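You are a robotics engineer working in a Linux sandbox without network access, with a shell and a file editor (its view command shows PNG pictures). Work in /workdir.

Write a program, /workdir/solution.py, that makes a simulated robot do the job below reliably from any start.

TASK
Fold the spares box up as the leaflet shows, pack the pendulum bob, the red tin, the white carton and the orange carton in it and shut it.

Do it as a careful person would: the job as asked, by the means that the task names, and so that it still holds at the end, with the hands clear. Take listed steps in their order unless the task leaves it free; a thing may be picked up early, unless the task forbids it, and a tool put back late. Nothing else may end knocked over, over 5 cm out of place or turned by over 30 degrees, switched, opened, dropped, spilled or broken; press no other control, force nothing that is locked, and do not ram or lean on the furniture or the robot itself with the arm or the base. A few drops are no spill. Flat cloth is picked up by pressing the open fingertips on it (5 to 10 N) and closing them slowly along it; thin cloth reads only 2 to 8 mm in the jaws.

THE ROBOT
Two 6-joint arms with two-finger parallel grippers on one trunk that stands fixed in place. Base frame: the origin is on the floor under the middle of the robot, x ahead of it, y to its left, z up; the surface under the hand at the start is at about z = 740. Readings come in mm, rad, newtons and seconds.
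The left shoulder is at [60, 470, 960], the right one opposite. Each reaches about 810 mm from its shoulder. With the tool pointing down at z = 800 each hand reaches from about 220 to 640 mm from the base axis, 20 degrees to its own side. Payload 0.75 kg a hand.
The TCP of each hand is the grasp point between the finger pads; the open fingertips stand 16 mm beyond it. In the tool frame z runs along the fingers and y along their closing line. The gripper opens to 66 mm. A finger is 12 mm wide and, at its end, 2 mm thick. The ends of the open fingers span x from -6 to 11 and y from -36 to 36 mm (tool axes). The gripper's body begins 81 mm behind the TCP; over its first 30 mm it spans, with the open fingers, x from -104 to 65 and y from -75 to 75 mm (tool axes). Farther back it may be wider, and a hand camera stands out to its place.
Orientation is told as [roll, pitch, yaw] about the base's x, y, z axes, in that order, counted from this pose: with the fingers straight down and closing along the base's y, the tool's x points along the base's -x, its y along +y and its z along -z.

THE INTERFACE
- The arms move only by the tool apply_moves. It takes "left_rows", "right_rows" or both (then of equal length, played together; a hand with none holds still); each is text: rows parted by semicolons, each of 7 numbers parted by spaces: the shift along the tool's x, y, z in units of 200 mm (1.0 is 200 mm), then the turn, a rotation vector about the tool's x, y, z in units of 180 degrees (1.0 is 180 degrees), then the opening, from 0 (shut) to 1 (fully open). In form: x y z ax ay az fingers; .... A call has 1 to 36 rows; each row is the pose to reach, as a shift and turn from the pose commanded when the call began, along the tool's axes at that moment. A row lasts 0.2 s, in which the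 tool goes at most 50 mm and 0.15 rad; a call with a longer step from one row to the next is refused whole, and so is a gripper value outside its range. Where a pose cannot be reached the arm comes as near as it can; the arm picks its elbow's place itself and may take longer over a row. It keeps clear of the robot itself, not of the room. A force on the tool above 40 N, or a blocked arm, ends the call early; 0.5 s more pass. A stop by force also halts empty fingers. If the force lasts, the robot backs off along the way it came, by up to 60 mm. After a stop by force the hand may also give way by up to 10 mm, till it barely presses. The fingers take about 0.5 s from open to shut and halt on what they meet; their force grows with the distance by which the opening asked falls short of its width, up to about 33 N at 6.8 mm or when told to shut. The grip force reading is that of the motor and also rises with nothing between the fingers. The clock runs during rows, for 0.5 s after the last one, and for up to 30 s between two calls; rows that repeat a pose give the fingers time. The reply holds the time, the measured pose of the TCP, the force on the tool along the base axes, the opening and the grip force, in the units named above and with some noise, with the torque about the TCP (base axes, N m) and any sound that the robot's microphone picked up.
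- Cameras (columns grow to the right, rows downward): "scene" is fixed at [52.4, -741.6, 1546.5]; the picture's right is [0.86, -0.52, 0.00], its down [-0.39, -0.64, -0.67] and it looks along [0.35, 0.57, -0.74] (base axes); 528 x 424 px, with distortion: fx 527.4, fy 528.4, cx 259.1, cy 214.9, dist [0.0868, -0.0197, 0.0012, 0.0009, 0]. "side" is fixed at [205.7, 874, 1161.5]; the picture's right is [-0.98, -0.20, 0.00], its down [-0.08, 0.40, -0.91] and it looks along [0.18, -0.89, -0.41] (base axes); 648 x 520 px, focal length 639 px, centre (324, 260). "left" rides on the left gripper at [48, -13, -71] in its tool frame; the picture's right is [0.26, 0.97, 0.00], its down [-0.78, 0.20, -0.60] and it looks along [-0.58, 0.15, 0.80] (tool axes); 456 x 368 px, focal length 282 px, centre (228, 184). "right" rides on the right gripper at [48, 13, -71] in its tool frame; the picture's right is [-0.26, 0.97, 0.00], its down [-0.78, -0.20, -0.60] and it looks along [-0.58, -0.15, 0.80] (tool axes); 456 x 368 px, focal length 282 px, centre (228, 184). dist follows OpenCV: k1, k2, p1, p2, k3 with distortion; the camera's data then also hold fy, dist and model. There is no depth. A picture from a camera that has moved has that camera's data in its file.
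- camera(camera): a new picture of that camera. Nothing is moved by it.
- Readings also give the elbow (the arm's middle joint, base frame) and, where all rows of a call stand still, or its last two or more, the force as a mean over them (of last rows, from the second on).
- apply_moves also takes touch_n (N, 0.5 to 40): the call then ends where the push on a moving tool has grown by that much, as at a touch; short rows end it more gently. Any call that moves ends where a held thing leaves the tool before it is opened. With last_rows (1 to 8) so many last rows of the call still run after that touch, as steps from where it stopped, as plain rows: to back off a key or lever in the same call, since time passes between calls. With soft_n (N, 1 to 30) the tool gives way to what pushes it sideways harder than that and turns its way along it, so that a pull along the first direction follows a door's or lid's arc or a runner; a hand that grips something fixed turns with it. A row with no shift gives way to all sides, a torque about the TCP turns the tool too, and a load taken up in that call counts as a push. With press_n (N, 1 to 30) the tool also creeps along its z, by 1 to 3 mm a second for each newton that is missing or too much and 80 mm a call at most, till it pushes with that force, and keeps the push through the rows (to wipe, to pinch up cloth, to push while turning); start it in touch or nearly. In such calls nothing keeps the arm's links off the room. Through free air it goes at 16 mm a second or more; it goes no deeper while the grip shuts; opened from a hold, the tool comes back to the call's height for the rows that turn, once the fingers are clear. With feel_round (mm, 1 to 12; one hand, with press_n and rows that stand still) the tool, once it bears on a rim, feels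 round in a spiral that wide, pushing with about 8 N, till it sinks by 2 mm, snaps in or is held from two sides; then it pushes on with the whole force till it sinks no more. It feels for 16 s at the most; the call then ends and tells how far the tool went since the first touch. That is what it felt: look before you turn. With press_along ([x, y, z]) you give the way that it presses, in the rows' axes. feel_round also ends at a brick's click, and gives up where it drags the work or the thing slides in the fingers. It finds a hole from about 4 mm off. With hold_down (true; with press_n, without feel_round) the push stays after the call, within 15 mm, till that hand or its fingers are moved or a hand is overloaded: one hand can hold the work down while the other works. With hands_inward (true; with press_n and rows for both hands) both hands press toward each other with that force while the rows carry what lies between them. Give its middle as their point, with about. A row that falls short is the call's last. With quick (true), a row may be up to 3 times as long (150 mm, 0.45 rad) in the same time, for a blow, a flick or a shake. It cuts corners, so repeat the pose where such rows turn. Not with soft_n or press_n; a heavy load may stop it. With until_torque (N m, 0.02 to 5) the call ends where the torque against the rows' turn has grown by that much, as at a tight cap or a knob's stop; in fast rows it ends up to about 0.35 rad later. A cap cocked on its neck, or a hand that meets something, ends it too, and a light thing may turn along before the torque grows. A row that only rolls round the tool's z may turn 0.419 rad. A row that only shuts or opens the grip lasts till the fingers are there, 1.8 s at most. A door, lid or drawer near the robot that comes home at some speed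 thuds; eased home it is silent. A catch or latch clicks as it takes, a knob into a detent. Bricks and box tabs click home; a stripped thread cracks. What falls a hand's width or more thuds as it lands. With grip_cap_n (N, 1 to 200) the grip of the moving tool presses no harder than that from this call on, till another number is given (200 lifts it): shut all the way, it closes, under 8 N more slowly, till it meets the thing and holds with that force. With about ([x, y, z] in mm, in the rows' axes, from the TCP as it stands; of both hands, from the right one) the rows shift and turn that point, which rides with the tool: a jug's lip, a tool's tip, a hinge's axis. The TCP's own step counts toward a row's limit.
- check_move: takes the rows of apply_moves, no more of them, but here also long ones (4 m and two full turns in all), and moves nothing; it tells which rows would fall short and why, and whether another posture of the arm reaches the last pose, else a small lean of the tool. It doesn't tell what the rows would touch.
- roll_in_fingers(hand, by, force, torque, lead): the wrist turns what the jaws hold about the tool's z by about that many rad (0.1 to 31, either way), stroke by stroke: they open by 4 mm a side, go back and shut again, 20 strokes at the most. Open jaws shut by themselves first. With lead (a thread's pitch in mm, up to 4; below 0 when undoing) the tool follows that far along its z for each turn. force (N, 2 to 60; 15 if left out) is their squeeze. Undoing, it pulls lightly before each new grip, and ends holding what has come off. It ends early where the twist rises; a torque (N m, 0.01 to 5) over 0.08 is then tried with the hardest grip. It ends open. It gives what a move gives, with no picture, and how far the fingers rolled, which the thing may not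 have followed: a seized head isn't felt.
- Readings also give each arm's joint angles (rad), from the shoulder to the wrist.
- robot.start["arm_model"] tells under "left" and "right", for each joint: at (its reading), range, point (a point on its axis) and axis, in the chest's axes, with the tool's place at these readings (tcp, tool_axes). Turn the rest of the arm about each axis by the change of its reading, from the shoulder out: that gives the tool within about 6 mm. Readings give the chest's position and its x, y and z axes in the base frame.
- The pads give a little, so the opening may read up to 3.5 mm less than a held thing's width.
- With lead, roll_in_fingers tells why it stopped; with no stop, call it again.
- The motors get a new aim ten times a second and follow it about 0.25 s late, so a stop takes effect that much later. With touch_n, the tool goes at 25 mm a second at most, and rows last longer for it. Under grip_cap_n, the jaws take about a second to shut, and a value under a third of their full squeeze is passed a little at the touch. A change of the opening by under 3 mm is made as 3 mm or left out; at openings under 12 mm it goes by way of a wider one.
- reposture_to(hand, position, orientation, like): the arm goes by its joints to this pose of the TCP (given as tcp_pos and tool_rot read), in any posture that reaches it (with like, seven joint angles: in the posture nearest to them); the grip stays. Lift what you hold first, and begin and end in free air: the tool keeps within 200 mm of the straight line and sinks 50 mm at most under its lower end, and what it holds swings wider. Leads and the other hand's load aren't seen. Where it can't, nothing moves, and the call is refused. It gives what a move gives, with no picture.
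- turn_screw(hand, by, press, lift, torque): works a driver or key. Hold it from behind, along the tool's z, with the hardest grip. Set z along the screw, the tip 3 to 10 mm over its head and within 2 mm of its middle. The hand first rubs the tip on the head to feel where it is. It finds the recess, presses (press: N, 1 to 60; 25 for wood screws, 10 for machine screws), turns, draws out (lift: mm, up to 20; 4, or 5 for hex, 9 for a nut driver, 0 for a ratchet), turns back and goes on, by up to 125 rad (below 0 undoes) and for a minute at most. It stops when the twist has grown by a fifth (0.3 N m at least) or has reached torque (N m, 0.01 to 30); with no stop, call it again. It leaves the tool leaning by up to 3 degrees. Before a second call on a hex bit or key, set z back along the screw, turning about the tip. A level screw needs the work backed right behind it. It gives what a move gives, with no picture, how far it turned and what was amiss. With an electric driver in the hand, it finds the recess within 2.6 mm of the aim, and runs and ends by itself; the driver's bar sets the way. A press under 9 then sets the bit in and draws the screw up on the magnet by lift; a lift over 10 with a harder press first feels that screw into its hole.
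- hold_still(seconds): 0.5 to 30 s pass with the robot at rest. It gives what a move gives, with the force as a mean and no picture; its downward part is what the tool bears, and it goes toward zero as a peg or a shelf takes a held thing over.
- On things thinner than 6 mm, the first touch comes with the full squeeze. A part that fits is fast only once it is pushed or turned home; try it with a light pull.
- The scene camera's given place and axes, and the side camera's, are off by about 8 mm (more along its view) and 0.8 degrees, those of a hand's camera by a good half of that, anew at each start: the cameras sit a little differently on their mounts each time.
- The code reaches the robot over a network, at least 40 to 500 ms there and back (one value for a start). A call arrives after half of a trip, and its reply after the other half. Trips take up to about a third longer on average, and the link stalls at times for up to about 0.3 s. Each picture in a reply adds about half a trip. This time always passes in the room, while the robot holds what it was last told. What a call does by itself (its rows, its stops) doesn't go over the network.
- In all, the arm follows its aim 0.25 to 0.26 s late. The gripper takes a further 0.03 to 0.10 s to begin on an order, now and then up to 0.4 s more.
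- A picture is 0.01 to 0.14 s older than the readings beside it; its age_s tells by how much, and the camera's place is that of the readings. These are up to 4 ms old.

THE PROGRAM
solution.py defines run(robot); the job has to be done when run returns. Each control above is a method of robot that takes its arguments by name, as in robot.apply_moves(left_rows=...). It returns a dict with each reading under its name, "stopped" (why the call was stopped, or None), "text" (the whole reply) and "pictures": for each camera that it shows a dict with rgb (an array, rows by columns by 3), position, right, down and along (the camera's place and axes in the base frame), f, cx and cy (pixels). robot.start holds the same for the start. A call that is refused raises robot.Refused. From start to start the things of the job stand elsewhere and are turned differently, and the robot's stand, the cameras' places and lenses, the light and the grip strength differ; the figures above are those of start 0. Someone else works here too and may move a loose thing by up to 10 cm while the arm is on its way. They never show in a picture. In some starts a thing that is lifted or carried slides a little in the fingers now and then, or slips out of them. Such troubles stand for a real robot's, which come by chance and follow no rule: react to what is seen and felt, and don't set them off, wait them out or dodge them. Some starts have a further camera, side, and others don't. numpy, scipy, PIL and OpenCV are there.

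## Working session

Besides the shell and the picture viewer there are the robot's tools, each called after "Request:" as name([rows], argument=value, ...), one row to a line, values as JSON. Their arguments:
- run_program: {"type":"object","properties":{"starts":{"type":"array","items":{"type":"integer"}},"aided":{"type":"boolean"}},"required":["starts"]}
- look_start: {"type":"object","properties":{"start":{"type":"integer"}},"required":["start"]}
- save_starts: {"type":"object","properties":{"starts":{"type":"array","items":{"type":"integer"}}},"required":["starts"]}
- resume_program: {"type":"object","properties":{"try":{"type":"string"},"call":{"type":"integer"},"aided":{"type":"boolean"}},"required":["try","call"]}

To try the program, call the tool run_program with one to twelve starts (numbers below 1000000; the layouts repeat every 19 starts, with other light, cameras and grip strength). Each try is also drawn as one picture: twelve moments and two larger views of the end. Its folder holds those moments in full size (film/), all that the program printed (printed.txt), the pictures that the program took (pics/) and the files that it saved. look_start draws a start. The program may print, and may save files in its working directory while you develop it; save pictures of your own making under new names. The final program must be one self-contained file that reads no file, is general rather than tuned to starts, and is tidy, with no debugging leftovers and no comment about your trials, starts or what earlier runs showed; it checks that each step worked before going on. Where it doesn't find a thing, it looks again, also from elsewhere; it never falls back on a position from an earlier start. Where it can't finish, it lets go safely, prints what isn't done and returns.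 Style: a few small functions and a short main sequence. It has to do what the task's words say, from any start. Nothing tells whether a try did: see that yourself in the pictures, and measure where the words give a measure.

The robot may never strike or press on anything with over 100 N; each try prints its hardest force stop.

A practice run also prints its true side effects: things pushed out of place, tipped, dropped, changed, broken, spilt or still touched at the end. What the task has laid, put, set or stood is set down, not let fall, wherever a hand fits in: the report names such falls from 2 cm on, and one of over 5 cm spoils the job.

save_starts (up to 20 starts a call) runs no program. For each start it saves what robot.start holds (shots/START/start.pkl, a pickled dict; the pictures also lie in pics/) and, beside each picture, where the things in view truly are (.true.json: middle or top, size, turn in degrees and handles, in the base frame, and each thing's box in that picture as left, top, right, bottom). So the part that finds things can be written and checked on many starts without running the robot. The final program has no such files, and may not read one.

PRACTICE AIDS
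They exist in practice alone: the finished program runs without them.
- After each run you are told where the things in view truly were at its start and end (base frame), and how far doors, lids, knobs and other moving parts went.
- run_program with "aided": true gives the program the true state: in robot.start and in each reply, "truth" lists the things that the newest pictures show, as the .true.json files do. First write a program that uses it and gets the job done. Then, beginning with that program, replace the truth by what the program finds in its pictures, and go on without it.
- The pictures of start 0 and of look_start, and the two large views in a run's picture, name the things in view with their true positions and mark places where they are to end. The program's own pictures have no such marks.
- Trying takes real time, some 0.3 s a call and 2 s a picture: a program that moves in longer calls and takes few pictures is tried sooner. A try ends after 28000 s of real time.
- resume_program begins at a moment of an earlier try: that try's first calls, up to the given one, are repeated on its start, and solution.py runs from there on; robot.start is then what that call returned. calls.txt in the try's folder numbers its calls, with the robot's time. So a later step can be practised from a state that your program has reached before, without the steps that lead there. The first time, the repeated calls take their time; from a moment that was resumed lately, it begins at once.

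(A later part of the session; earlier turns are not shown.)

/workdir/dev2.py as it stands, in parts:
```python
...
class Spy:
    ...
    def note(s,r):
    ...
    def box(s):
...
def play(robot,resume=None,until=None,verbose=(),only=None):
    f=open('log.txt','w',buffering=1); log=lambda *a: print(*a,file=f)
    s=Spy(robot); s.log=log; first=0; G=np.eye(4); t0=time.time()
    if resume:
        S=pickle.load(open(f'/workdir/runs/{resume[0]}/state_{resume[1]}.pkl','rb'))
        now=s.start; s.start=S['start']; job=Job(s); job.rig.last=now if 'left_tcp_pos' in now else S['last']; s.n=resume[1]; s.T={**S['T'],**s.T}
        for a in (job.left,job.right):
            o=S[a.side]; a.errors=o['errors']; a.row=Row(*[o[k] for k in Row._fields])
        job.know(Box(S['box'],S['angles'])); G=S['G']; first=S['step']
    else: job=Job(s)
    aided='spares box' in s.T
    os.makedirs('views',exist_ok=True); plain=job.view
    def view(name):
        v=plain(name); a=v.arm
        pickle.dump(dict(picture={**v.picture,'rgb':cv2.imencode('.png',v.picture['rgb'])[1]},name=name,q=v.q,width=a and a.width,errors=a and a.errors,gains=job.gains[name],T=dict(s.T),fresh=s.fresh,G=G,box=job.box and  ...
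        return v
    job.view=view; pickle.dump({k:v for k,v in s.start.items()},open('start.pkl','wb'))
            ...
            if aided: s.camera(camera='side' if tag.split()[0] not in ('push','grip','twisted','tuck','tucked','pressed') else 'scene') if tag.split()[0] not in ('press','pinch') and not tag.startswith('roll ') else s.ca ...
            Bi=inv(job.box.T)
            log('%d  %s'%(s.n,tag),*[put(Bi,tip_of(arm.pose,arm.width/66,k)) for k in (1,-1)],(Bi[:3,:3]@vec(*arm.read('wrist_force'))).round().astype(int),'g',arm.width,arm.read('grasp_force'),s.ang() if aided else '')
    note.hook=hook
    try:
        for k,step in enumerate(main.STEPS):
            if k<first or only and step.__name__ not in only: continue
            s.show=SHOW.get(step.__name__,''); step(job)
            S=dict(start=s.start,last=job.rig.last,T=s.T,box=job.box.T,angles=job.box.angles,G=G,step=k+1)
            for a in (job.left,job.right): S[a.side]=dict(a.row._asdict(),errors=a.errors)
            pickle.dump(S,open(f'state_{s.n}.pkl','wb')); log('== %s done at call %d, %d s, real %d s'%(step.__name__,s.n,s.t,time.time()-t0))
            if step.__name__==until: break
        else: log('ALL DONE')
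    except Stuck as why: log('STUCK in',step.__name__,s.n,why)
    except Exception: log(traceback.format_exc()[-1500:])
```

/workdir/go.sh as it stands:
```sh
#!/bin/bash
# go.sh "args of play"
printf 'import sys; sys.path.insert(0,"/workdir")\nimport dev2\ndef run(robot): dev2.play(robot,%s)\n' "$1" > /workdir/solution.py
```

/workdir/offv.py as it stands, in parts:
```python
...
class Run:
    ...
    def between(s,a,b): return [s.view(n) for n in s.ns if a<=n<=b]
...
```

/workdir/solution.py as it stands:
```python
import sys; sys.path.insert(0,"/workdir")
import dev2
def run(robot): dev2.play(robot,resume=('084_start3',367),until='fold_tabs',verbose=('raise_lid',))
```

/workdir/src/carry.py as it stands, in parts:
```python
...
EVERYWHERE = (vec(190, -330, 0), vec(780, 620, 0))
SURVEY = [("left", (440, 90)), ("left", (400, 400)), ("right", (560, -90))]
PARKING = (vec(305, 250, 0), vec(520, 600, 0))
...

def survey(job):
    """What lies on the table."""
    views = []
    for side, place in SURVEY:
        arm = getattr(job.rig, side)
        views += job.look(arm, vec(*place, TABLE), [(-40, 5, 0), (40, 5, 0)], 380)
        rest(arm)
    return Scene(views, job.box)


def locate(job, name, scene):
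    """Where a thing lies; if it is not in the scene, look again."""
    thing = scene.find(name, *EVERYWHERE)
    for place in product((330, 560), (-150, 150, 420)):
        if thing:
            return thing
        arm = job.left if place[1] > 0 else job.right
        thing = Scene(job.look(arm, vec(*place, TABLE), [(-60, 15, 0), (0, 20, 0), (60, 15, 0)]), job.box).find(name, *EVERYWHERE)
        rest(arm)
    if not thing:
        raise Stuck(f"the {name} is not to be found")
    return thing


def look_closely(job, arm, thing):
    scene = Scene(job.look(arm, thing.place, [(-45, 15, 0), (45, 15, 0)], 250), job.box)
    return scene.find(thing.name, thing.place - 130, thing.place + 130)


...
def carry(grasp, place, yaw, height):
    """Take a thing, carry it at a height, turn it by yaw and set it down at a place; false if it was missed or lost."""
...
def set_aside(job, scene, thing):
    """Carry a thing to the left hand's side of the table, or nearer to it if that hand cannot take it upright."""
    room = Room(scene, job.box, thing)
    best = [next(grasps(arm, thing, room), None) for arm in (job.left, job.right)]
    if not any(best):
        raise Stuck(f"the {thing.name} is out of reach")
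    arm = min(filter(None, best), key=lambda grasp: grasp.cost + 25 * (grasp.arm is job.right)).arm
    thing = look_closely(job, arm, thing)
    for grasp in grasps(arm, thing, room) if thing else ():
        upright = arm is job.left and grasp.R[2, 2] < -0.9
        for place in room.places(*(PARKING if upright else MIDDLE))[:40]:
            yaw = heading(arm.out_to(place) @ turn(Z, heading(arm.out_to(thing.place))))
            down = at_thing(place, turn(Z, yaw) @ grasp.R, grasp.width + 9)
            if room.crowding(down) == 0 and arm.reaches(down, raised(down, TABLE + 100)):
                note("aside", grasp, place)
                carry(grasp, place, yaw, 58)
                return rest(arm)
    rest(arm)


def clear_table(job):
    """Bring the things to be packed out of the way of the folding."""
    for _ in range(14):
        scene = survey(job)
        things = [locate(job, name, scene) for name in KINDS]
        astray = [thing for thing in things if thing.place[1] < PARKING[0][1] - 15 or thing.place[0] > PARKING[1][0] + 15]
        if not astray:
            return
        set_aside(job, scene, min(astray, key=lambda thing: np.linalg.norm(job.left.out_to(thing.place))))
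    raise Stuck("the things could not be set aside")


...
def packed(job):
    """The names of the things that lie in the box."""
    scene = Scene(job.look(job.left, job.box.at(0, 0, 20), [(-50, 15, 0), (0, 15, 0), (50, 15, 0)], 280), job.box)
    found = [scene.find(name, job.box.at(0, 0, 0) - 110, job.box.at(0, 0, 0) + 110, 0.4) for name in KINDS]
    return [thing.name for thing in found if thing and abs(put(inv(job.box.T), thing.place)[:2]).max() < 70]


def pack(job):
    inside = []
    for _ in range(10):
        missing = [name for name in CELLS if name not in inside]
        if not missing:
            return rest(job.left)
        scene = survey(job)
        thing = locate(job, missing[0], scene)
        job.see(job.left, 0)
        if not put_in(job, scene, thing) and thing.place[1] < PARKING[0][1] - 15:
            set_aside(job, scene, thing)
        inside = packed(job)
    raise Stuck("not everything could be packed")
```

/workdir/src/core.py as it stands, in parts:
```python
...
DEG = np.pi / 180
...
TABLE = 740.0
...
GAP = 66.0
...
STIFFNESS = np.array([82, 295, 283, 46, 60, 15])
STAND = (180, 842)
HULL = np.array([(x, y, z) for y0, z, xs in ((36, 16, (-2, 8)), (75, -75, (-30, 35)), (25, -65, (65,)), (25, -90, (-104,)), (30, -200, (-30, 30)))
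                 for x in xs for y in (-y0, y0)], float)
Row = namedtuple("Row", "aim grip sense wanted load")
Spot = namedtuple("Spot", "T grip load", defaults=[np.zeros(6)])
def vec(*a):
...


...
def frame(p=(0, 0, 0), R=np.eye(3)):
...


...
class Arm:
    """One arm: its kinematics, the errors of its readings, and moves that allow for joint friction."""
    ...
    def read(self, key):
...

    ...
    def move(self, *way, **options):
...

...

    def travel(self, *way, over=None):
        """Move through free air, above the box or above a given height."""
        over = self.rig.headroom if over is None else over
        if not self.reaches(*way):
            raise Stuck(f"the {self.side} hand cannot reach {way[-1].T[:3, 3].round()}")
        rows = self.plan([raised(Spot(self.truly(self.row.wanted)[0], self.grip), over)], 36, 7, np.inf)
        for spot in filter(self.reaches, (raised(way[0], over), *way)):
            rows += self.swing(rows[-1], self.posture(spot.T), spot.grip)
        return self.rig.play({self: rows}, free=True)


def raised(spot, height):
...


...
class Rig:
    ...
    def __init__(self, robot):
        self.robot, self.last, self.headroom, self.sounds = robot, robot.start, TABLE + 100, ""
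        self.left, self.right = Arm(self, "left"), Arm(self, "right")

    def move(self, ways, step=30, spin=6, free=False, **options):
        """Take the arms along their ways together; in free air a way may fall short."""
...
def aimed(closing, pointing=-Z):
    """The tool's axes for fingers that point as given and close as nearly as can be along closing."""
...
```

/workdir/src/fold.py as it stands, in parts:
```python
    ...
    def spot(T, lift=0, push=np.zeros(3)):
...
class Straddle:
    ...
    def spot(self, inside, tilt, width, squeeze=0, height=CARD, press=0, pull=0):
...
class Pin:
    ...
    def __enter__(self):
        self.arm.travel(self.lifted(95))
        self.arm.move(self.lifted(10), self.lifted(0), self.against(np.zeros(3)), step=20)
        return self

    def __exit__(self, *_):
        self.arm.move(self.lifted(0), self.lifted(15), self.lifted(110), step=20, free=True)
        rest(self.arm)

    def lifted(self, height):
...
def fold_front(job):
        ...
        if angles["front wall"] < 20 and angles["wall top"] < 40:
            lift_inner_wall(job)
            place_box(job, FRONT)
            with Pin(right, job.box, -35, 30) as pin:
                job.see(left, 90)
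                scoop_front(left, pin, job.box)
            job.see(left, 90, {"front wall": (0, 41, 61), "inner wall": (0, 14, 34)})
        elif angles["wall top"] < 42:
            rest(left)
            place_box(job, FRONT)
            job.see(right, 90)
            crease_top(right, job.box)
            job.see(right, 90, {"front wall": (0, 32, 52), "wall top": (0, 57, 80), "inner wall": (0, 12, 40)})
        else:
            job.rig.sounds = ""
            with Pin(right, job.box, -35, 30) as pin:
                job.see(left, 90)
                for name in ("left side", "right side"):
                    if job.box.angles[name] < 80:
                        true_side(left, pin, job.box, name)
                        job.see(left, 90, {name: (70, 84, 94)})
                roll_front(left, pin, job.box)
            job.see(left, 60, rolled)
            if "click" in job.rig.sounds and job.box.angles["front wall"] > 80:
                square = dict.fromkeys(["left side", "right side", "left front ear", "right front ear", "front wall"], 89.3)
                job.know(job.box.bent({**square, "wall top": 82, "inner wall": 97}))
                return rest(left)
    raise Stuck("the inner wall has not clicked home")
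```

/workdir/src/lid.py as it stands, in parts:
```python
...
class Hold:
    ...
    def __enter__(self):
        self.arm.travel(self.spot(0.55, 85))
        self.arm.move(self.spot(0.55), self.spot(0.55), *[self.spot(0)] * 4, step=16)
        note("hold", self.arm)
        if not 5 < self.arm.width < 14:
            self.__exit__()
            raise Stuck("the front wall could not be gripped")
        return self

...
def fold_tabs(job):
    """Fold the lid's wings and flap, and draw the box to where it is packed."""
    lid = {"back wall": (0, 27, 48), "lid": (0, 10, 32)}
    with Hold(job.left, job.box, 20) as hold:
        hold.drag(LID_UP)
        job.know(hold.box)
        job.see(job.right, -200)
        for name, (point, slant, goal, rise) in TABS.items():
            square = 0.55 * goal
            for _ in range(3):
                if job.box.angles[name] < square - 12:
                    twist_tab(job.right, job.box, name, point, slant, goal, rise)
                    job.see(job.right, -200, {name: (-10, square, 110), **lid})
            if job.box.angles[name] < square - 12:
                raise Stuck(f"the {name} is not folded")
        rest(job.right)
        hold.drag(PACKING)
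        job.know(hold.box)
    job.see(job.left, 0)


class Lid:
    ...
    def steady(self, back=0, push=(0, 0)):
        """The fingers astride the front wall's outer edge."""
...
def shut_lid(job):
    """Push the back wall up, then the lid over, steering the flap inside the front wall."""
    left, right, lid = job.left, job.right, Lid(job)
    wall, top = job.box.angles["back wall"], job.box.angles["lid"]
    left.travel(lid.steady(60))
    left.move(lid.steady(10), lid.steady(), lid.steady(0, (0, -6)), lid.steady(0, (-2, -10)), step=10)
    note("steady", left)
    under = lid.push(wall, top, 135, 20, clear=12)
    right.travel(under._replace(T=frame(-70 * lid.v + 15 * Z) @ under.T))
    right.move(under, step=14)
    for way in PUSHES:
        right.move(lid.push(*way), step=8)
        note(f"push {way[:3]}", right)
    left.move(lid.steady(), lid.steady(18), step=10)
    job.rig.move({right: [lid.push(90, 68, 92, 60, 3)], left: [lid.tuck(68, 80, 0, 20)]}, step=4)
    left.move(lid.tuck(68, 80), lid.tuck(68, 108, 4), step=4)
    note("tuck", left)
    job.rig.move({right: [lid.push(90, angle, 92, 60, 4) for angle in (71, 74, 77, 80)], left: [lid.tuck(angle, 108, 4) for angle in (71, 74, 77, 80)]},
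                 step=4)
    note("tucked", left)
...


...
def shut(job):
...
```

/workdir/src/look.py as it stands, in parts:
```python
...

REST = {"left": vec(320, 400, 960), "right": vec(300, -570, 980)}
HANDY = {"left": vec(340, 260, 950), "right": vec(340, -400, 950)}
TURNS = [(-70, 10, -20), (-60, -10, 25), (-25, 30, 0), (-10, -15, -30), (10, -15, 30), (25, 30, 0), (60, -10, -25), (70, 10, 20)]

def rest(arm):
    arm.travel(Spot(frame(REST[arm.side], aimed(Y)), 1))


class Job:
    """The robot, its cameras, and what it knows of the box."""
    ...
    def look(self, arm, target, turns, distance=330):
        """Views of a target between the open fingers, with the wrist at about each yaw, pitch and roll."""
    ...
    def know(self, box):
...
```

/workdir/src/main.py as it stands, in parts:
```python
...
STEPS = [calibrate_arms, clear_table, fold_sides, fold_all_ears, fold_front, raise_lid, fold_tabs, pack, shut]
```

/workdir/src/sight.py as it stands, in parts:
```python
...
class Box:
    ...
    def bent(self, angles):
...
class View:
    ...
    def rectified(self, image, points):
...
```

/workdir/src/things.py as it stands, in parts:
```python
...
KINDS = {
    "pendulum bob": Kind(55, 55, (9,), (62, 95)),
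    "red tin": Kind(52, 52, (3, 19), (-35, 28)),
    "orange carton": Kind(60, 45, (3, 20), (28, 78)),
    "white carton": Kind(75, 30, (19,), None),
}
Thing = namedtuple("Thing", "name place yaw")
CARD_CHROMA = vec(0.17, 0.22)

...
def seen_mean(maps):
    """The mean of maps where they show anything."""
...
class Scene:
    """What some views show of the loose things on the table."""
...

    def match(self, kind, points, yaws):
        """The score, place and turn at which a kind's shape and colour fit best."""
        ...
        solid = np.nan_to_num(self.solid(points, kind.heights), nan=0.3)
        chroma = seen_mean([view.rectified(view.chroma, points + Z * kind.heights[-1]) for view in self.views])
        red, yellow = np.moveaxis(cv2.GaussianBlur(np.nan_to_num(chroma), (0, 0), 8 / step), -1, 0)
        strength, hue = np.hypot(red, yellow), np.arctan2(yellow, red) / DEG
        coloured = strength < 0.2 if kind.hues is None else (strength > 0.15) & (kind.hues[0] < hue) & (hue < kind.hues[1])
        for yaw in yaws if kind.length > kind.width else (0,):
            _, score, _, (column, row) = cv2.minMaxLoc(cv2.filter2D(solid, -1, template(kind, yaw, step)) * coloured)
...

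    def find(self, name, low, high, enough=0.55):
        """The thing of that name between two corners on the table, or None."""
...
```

View /workdir/v/a.png

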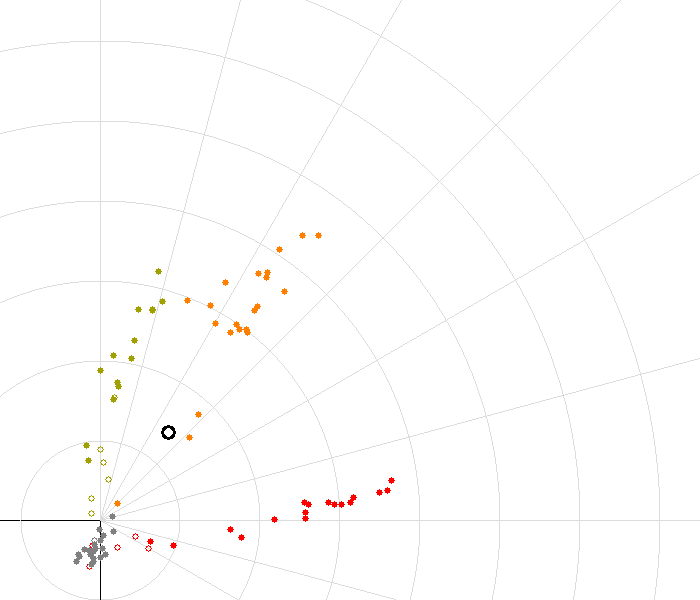

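```bash
cd /workdir && python3 - <<'EOF'
import re
def sub(f,*pairs):
    s=open('src/'+f).read()
    for a,b in pairs:
        assert a in s,(f,a)
        s=s.replace(a,b)
    open('src/'+f,'w').write(s)
sub('things.py',("(62, 95)","(70, 105)"),("(-35, 28)","(-25, 30)"),("(28, 78)","(33, 70)"),
("CARD_CHROMA = vec(0.17, 0.22)","CARD_CHROMA, WHITE_CHROMA = vec(0.17, 0.22), vec(-0.02, -0.08)"),
("""        chroma = seen_mean([view.rectified(view.chroma, points + Z * kind.heights[-1]) for view in self.views])
        red, yellow = np.moveaxis(cv2.GaussianBlur(np.nan_to_num(chroma), (0, 0), 8 / step), -1, 0)
        strength, hue = np.hypot(red, yellow), np.arctan2(yellow, red) / DEG
        coloured = strength < 0.2 if kind.hues is None else (strength > 0.15) & (kind.hues[0] < hue) & (hue < kind.hues[1])
""","""        strength, hue = self.colour(points + Z * kind.heights[-1], 7 / step)
        coloured = strength < 0.2 if kind.hues is None else (strength > 0.15) & (kind.hues[0] < hue) & (hue < kind.hues[1])
"""),
("    def match(self",'''    def colour(self, points, blur):
        """The strength and hue of the colour at points; the views with least glare count most."""
        tints = [view.rectified(view.chroma, points) - WHITE_CHROMA for view in self.views]
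        tints = np.array([cv2.GaussianBlur(np.nan_to_num(tint), (0, 0), blur) for tint in tints])
        weights = np.sum(tints ** 2, -1, keepdims=True) + 1e-6
        red, yellow = np.moveaxis(np.sum(tints * weights, 0) / weights.sum(0), -1, 0)
        return np.hypot(red, yellow), np.arctan2(yellow, red) / DEG

    def match(self'''))
sub('core.py',("STAND = (180, 842)\n",'STAND = (180, 842)\nREST = {"left": (320, 400, 960), "right": (300, -570, 980)}\n'),
('''    def travel(self, *way, over=None):
        """Move through free air, above the box or above a given height."""
''','''    def rest(self):
        self.fly(Spot(frame(REST[self.side], aimed(Y)), 1))
        self.rig.abroad.discard(self)

    def travel(self, *way, over=None, stay=False):
        """Fly somewhere, once the other arm is out of the way; that one may stay if it has said so."""
        for arm in self.rig.abroad - {self}:
            arm.rest()
        self.rig.abroad = set() if stay else {self}
        return self.fly(*way, over=over)

    def fly(self, *way, over=None):
        """Move through free air, above the box or above a given height."""
'''),
('''Arm(self, "right")
''','''Arm(self, "right")
        self.abroad = {self.left, self.right}
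'''))
sub('look.py',('REST = {"left": vec(320, 400, 960), "right": vec(300, -570, 980)}\n',''),
('''def rest(arm):
    arm.travel(Spot(frame(REST[arm.side], aimed(Y)), 1))


''',''),("    rest(job.left)\n",""),("            rest(arm)\n",""))
sub('carry.py',("""        arm = getattr(job.rig, side)
        views += job.look(arm, vec(*place, TABLE), [(-40, 5, 0), (40, 5, 0)], 380)
        rest(arm)
""","""        views += job.look(getattr(job.rig, side), vec(*place, TABLE), [(-40, -3, 0), (40, -3, 0)], 380)
"""),("[(-60, 15, 0), (0, 20, 0), (60, 15, 0)]), job.box).find(name, *EVERYWHERE)\n        rest(arm)\n","[(-60, 0, 0), (0, 0, 0), (60, 0, 0)]), job.box).find(name, *EVERYWHERE)\n"),
("[(-45, 15, 0), (45, 15, 0)], 250)","[(-45, 0, 0), (45, 0, 0)], 250)"),
("""                carry(grasp, place, yaw, 58)
                return rest(arm)
    rest(arm)
""","""                return carry(grasp, place, yaw, 58)
"""),("return rest(job.left)","return"),
("def survey(job):","def survey(job, places=SURVEY):"),("in SURVEY:","in places:"),
("""        scene = survey(job)
        thing = locate(job, missing[0], scene)""","""        scene = survey(job, SURVEY[:2])
        thing = locate(job, missing[0], scene)"""),
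("[(-50, 15, 0), (0, 15, 0), (50, 15, 0)], 280)","[(-50, 8, 0), (0, 15, 0), (50, 8, 0)], 280)"),
('("left", (400, 400))','("left", (390, 400))'))
sub('fold.py',("self.arm.travel(self.lifted(95))","self.arm.travel(self.lifted(95), stay=True)"),("rest(self.arm)","self.arm.rest()"),("            rest(left)\n",""),
("""                job.know(job.box.bent({**square, "wall top": 82, "inner wall": 97}))
                return rest(left)""","""                return job.know(job.box.bent({**square, "wall top": 82, "inner wall": 97}))"""))
sub('lid.py',("self.arm.travel(self.spot(0.55, 85))","self.arm.travel(self.spot(0.55, 85), stay=True)"),("rest(self.arm)","self.arm.rest()"),("        rest(job.right)\n","        job.right.rest()\n"),
("left.travel(lid.steady(60))","left.travel(lid.steady(60), stay=True)"),("    rest(job.left)\n","    job.left.rest()\n"),("    rest(job.right)\n","    job.right.rest()\n"))
s=open('src/main.py').read()
s+='''

def let_go(rig):
    for arm in (rig.left, rig.right):
        loose = Spot(arm.pose, max(arm.grip, min(arm.width / GAP + 0.2, 1)))
        arm.move(loose, loose, raised(loose, rig.headroom + 30), step=20, free=True)


def run(robot):
    job = Job(robot)
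    for number, step in enumerate(STEPS):
        try:
            step(job)
        except (Stuck, robot.Refused) as reason:
            print(f"Stopped, as {reason}. Not done:", ", ".join(left.__name__.replace("_", " ") for left in STEPS[number:]))
            return let_go(job.rig)
    print("The box is folded, packed and shut.")
'''
open('src/main.py','w').write(s)
s=open('dev2.py').read()
s=s.replace("G=S['G']; first=S['step']","G=S['G']; first=S['step']; job.rig.abroad={getattr(job.rig,k) for k in S.get('abroad',())}").replace("step=k+1)","step=k+1,abroad=[a.side for a in job.rig.abroad])")
s=s.replace("real %d s'%(step.__name__,s.n,s.t,time.time()-t0))","real %d s cpu %d'%(step.__name__,s.n,s.t,time.time()-t0,time.process_time()))")
open('dev2.py','w').write(s)
open('build.py','w').write('''# joins src/*.py into one self-contained file
import re,sys
parts=[open(f'/workdir/src/{m}.py').read() for m in 'core sight things look carry fold lid main'.split()]
parts[0]=parts[0][:parts[0].index('def note(')]
s='\\n\\n\\n'.join(re.sub(r'(?m)^from (\\w+ import \\*|scipy.optimize import least_squares)\\n','',p).strip('\\n') for p in parts)+'\\n'
s=re.sub(r'(?m)^ *note\\(.*\\n','',s).replace('from scipy.spatial','from scipy.optimize import least_squares\\nfrom scipy.spatial')
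s=open('/workdir/src/head.txt').read()+s
compile(s,'solution','exec'); open(sys.argv[1] if len(sys.argv)>1 else '/workdir/solution.py','w').write(s); print(s.count('\\n'),'lines')
''')
open('src/head.txt','w').write('"""Fold the spares box up, pack four things in it and shut it."""\n')
EOF
grep -n 'rest(' src/*.py; python3 build.py /tmp/s.py; python3 -m pyflakes /tmp/s.py 2>&1 | head
cat > t3.py <<'EOF'
from offv import *
import warnings; warnings.simplefilter('ignore')
r=Run('084')
for a,b in ((42,56),(68,82),(94,108),(120,134),(146,160)):
    vs=r.between(a,b); sc=Scene(vs,vs[0].box)
    for name in KINDS:
        t=vs[-1].d['T'][name]; p=vec(*t['centre'][:2],740)
        note.hook=lambda tag,n,place,yaw,score: print(n[:6],(place-p)[:2],round(score,2),end=' | ')
        sc.find(name,*EVERYWHERE)
    print()
EOF
time python3 t3.py
```

```text
src/core.py:232:    def rest(self):
src/core.py:239:            arm.rest()
src/fold.py:109:        self.arm.rest()
src/lid.py:23:        self.arm.rest()
src/lid.py:94:        job.right.rest()
src/lid.py:158:    job.left.rest()
src/lid.py:160:    job.right.rest()
1438 lines
python3.13: No module named pyflakes
pendul [ 1. -7.] 0.78 | red ti [ 1. -3.] 0.78 | orange [ 1. -3.] 0.84 | white  [2. 0.] 0.74 | 
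pendul [ 3. -7.] 0.7 | red ti [ 2. -3.] 0.82 | orange [ 2. -2.] 0.84 | white  [2. 0.] 0.75 | 
pendul [ 3. -7.] 0.69 | red ti [4. 0.] 0.81 | orange [ 2. -2.] 0.83 | white  [3. 0.] 0.75 | 
pendul [ 2. -7.] 0.7 | red ti [3. 0.] 0.83 | orange [ 0. -1.] 0.87 | white  [2. 0.] 0.75 | 
pendul [ 2. -7.] 0.69 | red ti [3. 0.] 0.84 | orange [1. 0.] 0.62 | white  [2. 0.] 0.75 | 
real	0m5.208s
user	0m5.133s
sys	0m0.195s
```

```bash
cd /workdir && ./go.sh "verbose=('shut',)"
```

```text
(no output)
```

Request:
run_program(starts=[5,14], aided=true)

```text
start 5: the program ran to its end; ended at 1495 s after 646 calls; force stops 1, the hardest at 40 N; side effects: none; picture: runs/086_start5/film.png
truly, at the start (base frame, mm): spares box middle [405.0, -245.0, 741.0], turned 160.0 degrees; pendulum bob middle [571.0, 120.0, 749.0], turned 107.0 degrees; spares box inside top [404.0, -247.0, 743.0], turned 160.0 degrees; red tin middle [412.0, 6.0, 749.0], turned 73.0 degrees; white carton middle [256.0, 392.0, 749.0], turned 94.0 degrees; orange carton middle [501.0, 24.0, 750.0], turned -166.0 degrees; spares box right side middle [300.0, -208.0, 741.0], turned to 0.0 degrees (shut 90.0, open 0.0); spares box right front ear middle [338.0, -102.0, 741.0], turned to -0.0 degrees (shut 90.0, open 0.0); spares box front wall middle [442.0, -140.0, 741.0], turned to -0.0 degrees (shut 90.0, open 0.0); pendulum spider middle [452.0, 280.0, 765.0], turned -92.0 degrees; spares box wall top middle [452.0, -114.0, 741.0], turned to -0.0 degrees (shut 90.0, open 0.0); spares box right back ear middle [263.0, -312.0, 741.0], turned to 0.0 degrees (shut 90.0, open 0.0); spares box inner wall middle [461.0, -88.0, 741.0], turned to 0.0 degrees (shut 90.0, open 0.0);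 spares box back wall middle [368.0, -350.0, 741.0], turned to -0.0 degrees (shut 90.0, open 0.0); spares box left side middle [510.0, -282.0, 741.0], turned to 0.0 degrees (shut 90.0, open 0.0); spares box left front ear middle [547.0, -176.0, 741.0], turned to -0.0 degrees (shut 90.0, open 0.0)
truly, at the end (base frame, mm): spares box middle [367.0, -69.0, 741.0], turned -180.0 degrees; pendulum bob middle [357.0, 364.0, 749.0], turned 122.0 degrees; spares box inside top [367.0, -71.0, 743.0], turned -180.0 degrees; red tin middle [335.0, 271.0, 749.0], turned 90.0 degrees; white carton middle [256.0, 392.0, 749.0], turned 94.0 degrees; orange carton middle [341.0, 474.0, 750.0], turned -124.0 degrees; spares box wall top middle [367.0, 14.0, 791.0], turned to 85.5 degrees (shut 90.0, open 0.0); spares box right front ear middle [309.0, 14.0, 767.0], turned to 89.6 degrees (shut 90.0, open 0.0); spares box inner wall middle [367.0, 11.0, 767.0], turned to 93.7 degrees (shut 90.0, open 0.0); spares box front wall middle [367.0, 18.0, 766.0], turned to 89.4 degrees (shut 90.0, open 0.0); spares box right side middle [281.0, -70.0, 766.0], turned to 89.0 degrees (shut 90.0, open 0.0); yellow carton middle [310.0, -685.0, 750.0], turned -10.0 degrees; spares box left front ear middle [425.0, 15.0, 767.0], turned to 89.6 degrees (shut 90.0, open 0.0); spares box right back ear middle [308.0, -159.0, 766.0], turned to 76.8 degrees (shut 90.0, open 0.0); spares box left side middle [454.0, -69.0, 766.0], turned to 89.0 degrees (shut 90.0, open 0.0); green carton middle [450.0, -690.0, 749.0], turned 7.0 degrees
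truly, parts that move: spares box right side turns from 90 (shut) to 0 (open) degrees: 0 at the start, 0 to 138.1 on the way, 89 at the end; spares box right front ear turns from 90 (shut) to 0 (open) degrees: -0 at the start, -7.4 to 153.7 on the way, 89.6 at the end; spares box front wall turns from 90 (shut) to 0 (open) degrees: -0 at the start, -0.2 to 92.1 on the way, 89.4 at the end; spares box wall top turns from 90 (shut) to 0 (open) degrees: -0 at the start, -0.1 to 102.1 on the way, 85.5 at the end; spares box right back ear turns from 90 (shut) to 0 (open) degrees: 0 at the start, -7.3 to 151.9 on the way, 76.8 at the end; spares box inner wall turns from 90 (shut) to 0 (open) degrees: 0 at the start, -0.1 to 107.1 on the way, 93.7 at the end; spares box back wall turns from 90 (shut) to 0 (open) degrees: -0 at the start, -0.4 to 0.3 on the way, 0 at the end; spares box left side turns from 90 (shut) to 0 (open) degrees: 0 at the start, 0 to 137.1 on the way, 89 at the end

start 14: the program ran to its end; ended at 1623 s after 680 calls; force stops 1, the hardest at 40 N; side effects: none; picture: runs/086_start14/film.png
truly, at the start (base frame, mm): spares box middle [365.0, -130.0, 741.0], turned 171.0 degrees; pendulum bob middle [343.0, 99.0, 749.0], turned -134.0 degrees; spares box inside top [365.0, -131.0, 743.0], turned 171.0 degrees; red tin middle [439.0, 160.0, 749.0], turned 12.0 degrees; white carton middle [322.0, 244.0, 749.0], turned 73.0 degrees; orange carton middle [583.0, -30.0, 750.0], turned -1.0 degrees; spares box right side middle [255.0, -112.0, 741.0], turned to 0.0 degrees (shut 90.0, open 0.0); spares box back wall middle [348.0, -240.0, 741.0], turned to -0.0 degrees (shut 90.0, open 0.0); spares box front wall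 middle [382.0, -20.0, 741.0], turned to -0.0 degrees (shut 90.0, open 0.0); spares box right back ear middle [238.0, -222.0, 741.0], turned to 0.0 degrees (shut 90.0, open 0.0); spares box left side middle [475.0, -147.0, 741.0], turned to 0.0 degrees (shut 90.0, open 0.0); spares box right front ear middle [273.0, -1.0, 741.0], turned to -0.0 degrees (shut 90.0, open 0.0); spares box wall top middle [387.0, 8.0, 741.0], turned to -0.0 degrees (shut 90.0, open 0.0); spares box left back ear middle [458.0, -256.0, 741.0], turned to 0.0 degrees (shut 90.0, open 0.0); spares box inner wall middle [391.0, 35.0, 741.0], turned to 0.0 degrees (shut 90.0, open 0.0); spares box left front ear middle [492.0, -36.0, 741.0], turned to -0.0 degrees (shut 90.0, open 0.0)
truly, at the end (base frame, mm): spares box middle [369.0, -139.0, 742.0], turned 179.0 degrees; pendulum bob middle [312.0, 351.0, 749.0], turned -106.0 degrees; spares box inside top [369.0, -140.0, 743.0], turned 179.0 degrees; red tin middle [308.0, 452.0, 749.0], turned 47.0 degrees; white carton middle [322.0, 244.0, 749.0], turned 73.0 degrees; orange carton middle [408.0, 432.0, 750.0], turned 81.0 degrees; spares box inner wall middle [371.0, -29.0, 793.0], turned to 71.2 degrees (shut 90.0, open 0.0); spares box wall top middle [371.0, -12.0, 775.0], turned to 31.1 degrees (shut 90.0, open 0.0); spares box right front ear middle [309.0, -48.0, 770.0], turned to 76.7 degrees (shut 90.0, open 0.0); spares box left front ear middle [431.0, -51.0, 770.0], turned to 80.8 degrees (shut 90.0, open 0.0); spares box front wall middle [371.0, -32.0, 757.0], turned to 37.9 degrees (shut 90.0, open 0.0); spares box right side middle [279.0, -137.0, 766.0], turned to 82.4 degrees (shut 90.0, open 0.0); pendulum spider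 middle [452.0, 330.0, 765.0], turned -92.0 degrees; spares box left side middle [459.0, -140.0, 766.0], turned to 82.5 degrees (shut 90.0, open 0.0); spares box right back ear middle [305.0, -227.0, 769.0], turned to 77.1 degrees (shut 90.0, open 0.0); spares box left back ear middle [431.0, -228.0, 769.0], turned to 77.5 degrees (shut 90.0, open 0.0)
truly, parts that move: spares box right side turns from 90 (shut) to 0 (open) degrees: 0 at the start, 0 to 137.7 on the way, 82.4 at the end; spares box back wall turns from 90 (shut) to 0 (open) degrees: -0 at the start, -0.7 to 0.2 on the way, 0 at the end; spares box front wall turns from 90 (shut) to 0 (open) degrees: -0 at the start, -0.2 to 90.5 on the way, 37.9 at the end; spares box right back ear turns from 90 (shut) to 0 (open) degrees: 0 at the start, -6.5 to 153 on the way, 77.1 at the end; spares box left side turns from 90 (shut) to 0 (open) degrees: 0 at the start, 0 to 138.3 on the way, 82.5 at the end; spares box right front ear turns from 90 (shut) to 0 (open) degrees: -0 at the start, -6.5 to 153.5 on the way, 76.7 at the end; spares box wall top turns from 90 (shut) to 0 (open) degrees: -0 at the start, -0 to 67.8 on the way, 31.1 at the end; spares box left back ear turns from 90 (shut) to 0 (open) degrees: 0 at the start, -7.8 to 154.2 on the way, 77.5 at the end
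```

```bash
cd /workdir; for d in $(ls -d runs/* | tail -2); do echo "#### $d $(stat -c %y $d/start.pkl $d/log.txt | cut -c12-19 | xargs)"; cat $d/log.txt; done
```

```text
#### runs/086_start14 01:17:20 01:39:26
23 matched [161, 121, 191, 140, 172, 170, 169, 123]
40 matched [200, 191, 225, 154, 132, 156, 95, 90]
40 cal [0.7 0.8 0.6 1.  0.3 1.  0.7 0.8 0.5 0.6 0.7 0.5 0.3 0.7] G [-5.5 -0.8  0. ] -0.8
== calibrate_arms done at call 40, 70 s, real 44 s cpu 10
53 find red tin [439. 155.] 0.76 [ 1.2 -3.1] dyaw -12
58 aside pendulum bob left [336. 100.] -> [310. 350.] lean 0 w55 cost 2
82 aside red tin left [438. 156.] -> [310. 450.] lean 0 w52 cost 0
105 aside orange carton right [579. -35.] -> [490.  90.] lean 38 w45 cost 127
127 aside orange carton right [ 562. -121.] -> [330. 130.] lean 20 w45 cost 76
153 aside orange carton left [339. 123.] -> [410. 430.] lean 0 w45 cost 3
== clear_table done at call 172, 408 s, real 227 s cpu 35
176 see [0.4 0.1 0.1] n410 m0.1% box 365 -130 -9 |
184 see [ 0.2 -0.6 -0. ] n430 m0.1% box 375 -164 -5 |
192 see [-0.6 -0.6 -0. ] n432 m0.1% box 375 -165 -5 |
200 see [ 0.4 -0.6  0.2] n377 m0.2% box 375 -164 -5 |
208 see [-0.3 -0.6  0.3] n438 m0.1% box 375 -164 -5 |
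216 see [-0.1 -0.7  0.3] n423 m0.1% box 375 -164 -5 |
224 see [-0.2 -0.6  0.2] n429 m0.1% box 375 -164 -5 |
232 see [ 0.7 -1.2  0.3] n406 m0.1% box 370 -167 -5 |
245 see [-0.7 -0.2 -0.1] n399 m0.1% box 365 -168 -4 | LS=3
260 see [ 0.7 -0.7  0.4] n391 m0.1% box 357 -167 -5 | LS=17
267 see [ 0.  -1.3  0.3] n442 m0.0% box 357 -167 -5 | LS=17
279 see [ 0.3 -0.   0.3] n376 m0.1% box 354 -168 -7 | LS=82
287 see [-0.2 -0.1  0.5] n402 m0.1% box 386 -167 -8 | LS=82
302 see [ 0.1  0.1 -0.2] n390 m0.1% box 397 -166 -8 | RS=15 LS=82
309 see [ 0.3 -0.2 -0.3] n396 m0.1% box 397 -166 -8 | RS=15 LS=82
321 see [-0.1 -0.2 -0.2] n335 m0.1% box 404 -165 -5 | RS=82 LS=82
== fold_sides done at call 321, 774 s, real 534 s cpu 44
329 see [-0.   0.2  0.4] n302 m0.1% box 378 -170 -5 | RS=82 LS=82
336 see [ 0.8 -0.2  0.2] n338 m0.0% box 378 -170 -5 | RS=82 LS=82
345 see [ 0.9 -0.4  0.2] n342 m0.1% box 378 -170 -5 | RS=82 LS=77 LB=79(-4)
354 see [-0.6 -1.5  0.4] n369 m0.0% box 378 -170 -5 | RS=80 LS=77 RB=79 LB=79(-3)
371 see [-1.1 -1.5 -0.5] n257 m0.2% box 378 -178 -4 | I~12(+4) RS=80 LS=77 RB=78 LB=78
379 see [-0.7 -2.3  0.4] n356 m0.2% box 377 -113 -4 | I~12 RS=80 LS=77 RB=78 LB=78
387 see [-0.8 -0.7 -0.1] n360 m0.2% box 373 -95 -3 | I~12 RS=80 LS=77 RB=78 LB=78
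393 see [-0.6 -0.6 -0.3] n350 m0.4% box 373 -95 -3 | I~12(+4) RS=80 LS=77 RB=78 LB=78
!! 397 STOP stopped in row 6 (left hand): the held thing left the tool; the commanded pose is now the measured one
403 see [-1.  -1.3  0.1] n376 m0.5% box 374 -93 -3 | I~12(+3) RS=80 LS=83 LF=81 RB=78 LB=78
412 see [-0.7  0.4  0.4] n402 m0.5% box 374 -94 -3 | I~12(+3) RS=78 LS=83 RF=79 LF=81 RB=78 LB=78
== fold_all_ears done at call 414, 997 s, real 739 s cpu 50
421 see [-0.8 -0.1  0.2] n388 m0.6% box 375 -93 -3 | I~12(+3) RS=78 LS=83 RF=79 LF=81(+3)
434 see [-0.  -0.6  0.2] n426 m0.2% box 375 -92 -3 | F=42(+3) T=1 I=14(-5) RS=77 LS~80 RF=79 LF=81
439 see [-0.6  1.4  0.2] n209 m0.5% box 375 -92 -3 | F=42(+4) T=1 I=14(-4) RS=77 LS=80 RF=79 LF=81
!! 443 STOP stopped in row 5 (right hand): the held thing left the tool; the commanded pose is now the measured one
453 see [-2.7 19.  -0.5] n321 m2.0% box 375 -97 -3 | F=20(+18) T=38(+26) I=34(-28) RS=77 LS=80 RF=78 LF=81
459 see [-1.7 16.5 -0.3] n423 m2.5% box 375 -97 -3 | F=20(+23) T=38(+20) I=34(-31) RS=77 LS=80 RF=78 LF=80
468 see [-1.  20.5 -0.4] n427 m2.9% box 375 -97 -3 | F=19(+28) T=38(+16) I=34(-32) RS=82 LS=80 RF=78 LF=80
468 see LOST [-1.  20.5 -0.4] n427 m2.9% box 375 -97 -3 | F=19(+28) T=38(+16) I=34(-32) RS=82 LS=80 RF=78 LF=80
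472 see [-1.6 20.2 -0.4] n429 m2.9% box 375 -97 -3 | F=19(+28) T=38(+15) I=34(-32) RS=82 LS=80 RF=78 LF=80
472 see LOST [-1.6 20.2 -0.4] n430 m2.9% box 375 -97 -3 | F=19(+28) T=38(+15) I=34(-32) RS=82 LS=80 RF=78 LF=80
476 see [-1.1 23.1 -0.5] n527 m3.3% box 375 -97 -3 | F=19(+29) T=38(+17) I=34(-31) RS=82 LS=80 RF=78 LF=80
476 see LOST [-0.5 11.5 -0.7] n493 m1.9% box 375 -97 -3 | F=19(+16) T=38(+22) I=34(-30) RS=82 LS=80 RF=78 LF=80
494 see [-1.3 24.7 -0.3] n332 m2.5% box 370 -91 -2 | F=50(+33) T=38(+41) I=63(+33) RS=82 LS~83 RF=81 LF=81(+3)
494 see LOST [-1.3 24.7 -0.3] n332 m2.5% box 370 -91 -2 | F=50(+33) T=38(+41) I=63(+33) RS=82 LS~83 RF=81 LF=81(+3)
498 see [-1.6 25.5 -0.4] n433 m2.2% box 370 -91 -2 | F=50(+35) T=38(+39) I=63(+33) RS=82 LS=83 RF=81 LF=81
505 see [-0.7 19.2 -0.3] n359 m1.5% box 370 -91 -2 | F=50(+27) T=38(+39) I=63(+33) RS=82 LS=83 RF=81 LF=81
!! 523 STOP stopped in row 10 (left hand): the held thing left the tool; the commanded pose is now the measured one
533 see [-0.8 23.4  0.5] n367 m2.3% box 365 -82 -3 | F=52(+31) T=31(+48) I=70(+26) RS=82 LS=83 RF=81 LF=82(+3)
540 see [-0.3 19.5  0.5] n366 m1.4% box 366 -82 -3 | F=52(+25) T=31(+48) I=70(+26) RS=82 LS=83 RF=81 LF=82(+3)
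561 see [-0.7 24.1  0.1] n337 m2.3% box 361 -71 -2 | F=52(+32) T=31(+47) I=71(+25) RS=82 LS=83 RF=81(+3) LF=82(+3)
568 see [-0.  19.2  0.1] n371 m1.4% box 361 -71 -2 | F=52(+24) T=31(+47) I=71(+25) RS=82 LS=83 RF=81 LF=82
!! 579 STOP stopped in row 2 (right hand): the force on the tool passed its limit at 40 N (the readings are from after the
589 see [-1.   0.1  0.5] n595 m0.0% box 362 -45 -3 | F=52 T=31(+18) I=71(-21) RS=82 LS=83 RF=81(+3) LF=82
596 see [-1.4  0.6  0.5] n526 m0.1% box 362 -45 -3 | F=52 T=31(+15) I=71(-19) RS=82 LS=83 RF=81(+3) LF=82
!! 604 STOP stopped in row 1 (left hand): the held thing left the tool; the commanded pose is now the measured one
!! 607 STOP stopped in row 1 (left hand): the held thing left the tool; the commanded pose is now the measured one
!! 609 STOP stopped in row 6 (left hand): the held thing left the tool; the commanded pose is now the measured one
619 see [-1.3  0.1  0.1] n585 m0.0% box 360 -43 -2 | F=52 T=31(+15) I=71(-18) RS=82 LS=83 RF=81(+3) LF=82
626 see [-1.3 -0.2  0.2] n511 m0.0% box 361 -42 -2 | F=52 T=31(+14) I=71(-17) RS=82 LS=83 RF=81(+3) LF=82
!! 633 STOP stopped in row 2 (left hand): the held thing left the tool; the commanded pose is now the measured one
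!! 635 STOP stopped in row 2 (left hand): the held thing left the tool; the commanded pose is now the measured one
646 see [-1.5 -1.5  0.2] n569 m0.0% box 360 -42 -2 | F=52 T=31 I=71(-6) RS=82 LS=83 RF=81(+3) LF=82
655 see [-1.5  0.   0.4] n377 m0.1% box 372 -84 -2 | F~50 T~31 I=71(-5) RS=82 LS=82 RF=81(+4) LF~81(+3)
663 see [-1.  -0.7  0.4] n366 m0.1% box 372 -95 -2 | F~50 T~31 I=70(-4) RS=82 LS=82 RF=80(+4) LF~81(+3)
667 see [-2.6  1.7  0.2] n383 m0.1% box 372 -95 -2 | F=50(+3) T=31(+3) I=70(-5) RS=82 LS=82 RF=80(+4) LF=81(+3)
680 see [-2.3 29.2 -0.2] n86 m8.3% box 369 -139 -1 | F=38(+15) T=31(+48) I=71(-32) RS=82 LS=82 RF=77(+8) LF=81(+3)
680 see LOST [-3.   6.7  0.1] n367 m0.2% box 369 -139 -1 | F=38(+6) T=31(+35) I=71(-43) RS=82 LS=82 RF=77(+8) LF=81(+3)
STUCK in fold_front 680 the inner wall has not clicked home
#### runs/086_start5 01:17:19 01:37:38
23 matched [177, 146, 223, 161, 166, 169, 202, 165]
40 matched [271, 216, 225, 172, 179, 182, 142, 147]
40 cal [0.3 0.3 0.5 0.3 0.3 0.6 0.3 0.6 0.6 0.7 0.5 0.7 0.9 0.4 0.9 0.8] G [-5.7 -0.2  0. ] 0.2
== calibrate_arms done at call 40, 69 s, real 45 s cpu 11
53 find pendulum bob [570. 119.] 0.71 [ 0.2 -3.1] dyaw -7
58 aside red tin left [406.   4.] -> [330. 270.] lean 0 w52 cost 0
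77 find pendulum bob [571. 119.] 0.70 [ 1.2 -3.1] dyaw -7
82 aside pendulum bob left [571. 120.] -> [350. 370.] lean 20 w55 cost 20
101 find pendulum bob [357. 366.] 0.63 [ 2.7 -0.8] dyaw 3
106 aside orange carton left [495.  23.] -> [330. 470.] lean 20 w45 cost 54
125 find pendulum bob [357. 366.] 0.65 [ 2.7 -0.8] dyaw 3
125 find orange carton [336. 474.] 0.72 [3.2 0.4] dyaw 0
== clear_table done at call 125, 276 s, real 153 s cpu 23
129 see [-0.1  0.3  0.1] n416 m0.1% box 405 -245 -20 |
137 see [-0.3  1.4  0.1] n408 m0.1% box 376 -179 -6 |
145 see [ 0.5  0.5 -0.7] n433 m0.1% box 369 -171 -3 |
156 see [ 0.4  0.8 -0.5] n393 m0.1% box 362 -171 -3 |
168 see [-0.5  0.5 -0.5] n395 m0.1% box 359 -171 -3 |
176 see [ 0.3 -0.2 -0.6] n418 m0.1% box 368 -171 -3 |
189 see [ 0.2  0.7 -0.2] n389 m0.1% box 360 -171 -3 |
197 see [ 0.7  0.4 -0.5] n426 m0.0% box 368 -170 -3 |
210 see [0.  0.3 0.1] n358 m0.1% box 358 -170 -3 |
218 see [-0.   0.6 -0.2] n410 m0.0% box 368 -171 -3 |
!! 228 STOP stopped in row 3 (right hand): the held thing left the tool; the commanded pose is now the measured one
234 see [-0.2  0.7 -0.1] n390 m0.1% box 363 -172 -3 | LS=14(+3)
241 see [-0.2  0.8 -0.1] n419 m0.0% box 363 -172 -3 | LS=14
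253 see [ 0.1 -0.  -0.7] n381 m0.0% box 357 -173 -6 | LS=82
261 see [ 0.3  0.6 -0.5] n413 m0.1% box 387 -169 -7 | LS=81
274 see [-0.2  0.2 -0.4] n392 m0.1% box 399 -168 -8 | RS=2(+4) LS=81
282 see [ 0.2  0.7 -0.3] n410 m0.1% box 390 -170 -8 | RS=2(+4) LS=81
297 see [ 0.1  0.2 -0.1] n394 m0.0% box 400 -170 -9 | RS=17 LS=81
304 see [ 0.7  0.5 -0.1] n406 m0.1% box 400 -171 -9 | RS=17(+3) LS=81
316 see [ 0.  -0.5 -0.6] n370 m0.0% box 406 -170 -6 | RS=82 LS=81
== fold_sides done at call 316, 710 s, real 481 s cpu 33
324 see [-0.4 -0.3 -0.3] n416 m0.1% box 381 -171 -6 | RS=82 LS=81
331 see [-0.4  0.8 -0.3] n393 m0.0% box 381 -171 -6 | RS=82(-3) LS=81
340 see [-0.2  0.  -0.4] n415 m0.0% box 381 -171 -6 | RS=82 LS=77 LB=81
349 see [-0.3  0.2 -0.3] n406 m0.0% box 381 -171 -6 | RS=79 LS=77 RB=78 LB=81
366 see [-0.2  0.4  0. ] n302 m0.1% box 381 -177 -6 | I~12 RS=79 LS=77 RB=78 LB=80
374 see [-0.2  0.3 -0. ] n396 m0.1% box 377 -114 -5 | I~12 RS=79 LS=77 RB=78 LB=80
382 see [ 0.1 -0.6  0.2] n373 m0.1% box 373 -99 -5 | I~12 RS=79 LS=77 RB=78 LB=80
388 see [-0.2  0.4  0.2] n382 m0.4% box 373 -99 -5 | I~12(+3) RS=79 LS=77 RB=78 LB=80
!! 392 STOP stopped in row 9 (left hand): the held thing left the tool; the commanded pose is now the measured one
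398 see [-0.7  0.5 -0.5] n405 m0.4% box 373 -99 -4 | I~12(+4) RS=79 LS=82 LF=79 RB=78 LB=80
407 see [-0.8  0.7 -0.4] n390 m0.3% box 373 -99 -4 | I~12(+3) RS=77 LS=82 RF=79 LF=79 RB=78 LB=80
== fold_all_ears done at call 409, 930 s, real 686 s cpu 39
416 see [-0.7  0.5 -0.4] n371 m0.4% box 373 -99 -4 | I~12 RS=77 LS=82 RF=79 LF=79
429 see [-0.4 -0.2 -0.5] n404 m0.2% box 374 -98 -4 | F=42(+3) T=1 I=14(-5) RS=77 LS~79 RF=79 LF=79
434 see [-0.   0.5 -0.5] n245 m0.3% box 374 -98 -4 | F=42(+4) T=1 I=14(-5) RS=77 LS=79 RF=79 LF=79
447 see [-0.2  1.3  0.2] n435 m0.0% box 374 -94 -5 | F=33(-4) T=56(+12) I=10(-8) RS=77 LS=79 RF=79 LF=79
453 see [-1.1 -0.   0.2] n570 m0.1% box 374 -94 -5 | F=33 T=56(+10) I=10(-8) RS=77 LS=79 RF=79 LF=79
462 see [-1.1 -0.1 -0.3] n602 m0.0% box 374 -94 -4 | F=33 T=56(+10) I=10(-7) RS=77 LS=79 RF=79 LF=79
471 see [-0.3 -0.3 -0.3] n634 m0.0% box 374 -93 -4 | F=33 T=56(+9) I=10(-7) RS=83 LS=79 RF=79 LF=79
!! 480 STOP stopped in row 1 (left hand): the force on the tool passed its limit at 40 N (the readings are from after the 
498 see [-1.6 24.2  0.2] n437 m2.9% box 375 -96 -5 | F=52(+34) T=58(+20) I=54(+42) RS=84 LS=84(-3) RF=83 LF=83
498 see LOST [-1.6 24.2  0.2] n440 m2.9% box 375 -96 -5 | F=52(+34) T=58(+20) I=54(+42) RS=84 LS=84(-3) RF=83 LF=83
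502 see [-1.8 22.2 -0.1] n622 m2.0% box 375 -96 -5 | F=52(+32) T=58(+19) I=54(+42) RS=84 LS=84(-3) RF=83(-3) LF=83
509 see [-2.3 18.5 -0. ] n451 m1.0% box 375 -96 -5 | F=52(+25) T=58(+18) I=54(+42) RS=84 LS=84 RF=83 LF=83
528 see [-0.8  0.7 -0.1] n723 m0.2% box 371 -84 -4 | F=90 T=80 I=99(-3) RS=89 LS=89 RF=90(-4) LF=90(-3)
535 see [-0.3  1.4 -0.5] n669 m0.1% box 372 -83 -4 | F=90 T=80(-3) I=99(-3) RS=89 LS=89 RF=90(-3) LF=90(-3)
551 see [-0.8  1.1 -0.4] n736 m0.1% box 371 -81 -3 | F=90 T=82(-5) I=97 RS=89 LS=89 RF=90(-3) LF=90(-3)
558 see [-1.4  0.7 -0.5] n679 m0.1% box 372 -80 -3 | F=90 T=82(-5) I=97 RS=89 LS=89 RF=90(-3) LF=90(-3)
575 see [-0.3  0.7  0.4] n729 m0.1% box 370 -77 -3 | F=90 T=83(-5) I=96 RS=89 LS=89 RF=90(-3) LF=90(-3)
582 see [-1.3  0.3  0.4] n641 m0.1% box 371 -76 -3 | F=90 T=83(-6) I=96 RS=89 LS=89 RF=90(-3) LF=90(-3)
599 see [-0.5  0.9  0. ] n747 m0.1% box 370 -74 -2 | F=89 T=84(-7) I=95 RS=89 LS=89 RF=90(-3) LF=90(-3)
606 see [-1.3  0.8  0.1] n689 m0.1% box 371 -74 -2 | F=89 T=84(-7) I=95 RS=89 LS=89 RF=90(-3) LF=90
623 see [-0.8  1.8  0.2] n719 m0.1% box 369 -72 -1 | F=89 T=85(-7) I=94 RS=89 LS=89 RF=90(-4) LF=90(-3)
630 see [-0.9  0.1  0.1] n680 m0.1% box 369 -71 -1 | F=89 T=85(-8) I=94 RS=89 LS=89 RF=90(-4) LF=90(-3)
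646 see [-0.7  0.9  0.2] n746 m0.1% box 367 -69 0 | F=89 T=86(-8) I=94 RS=89 LS=89 RF=90(-3) LF=90
STUCK in fold_front 646 the inner wall has not clicked home
```

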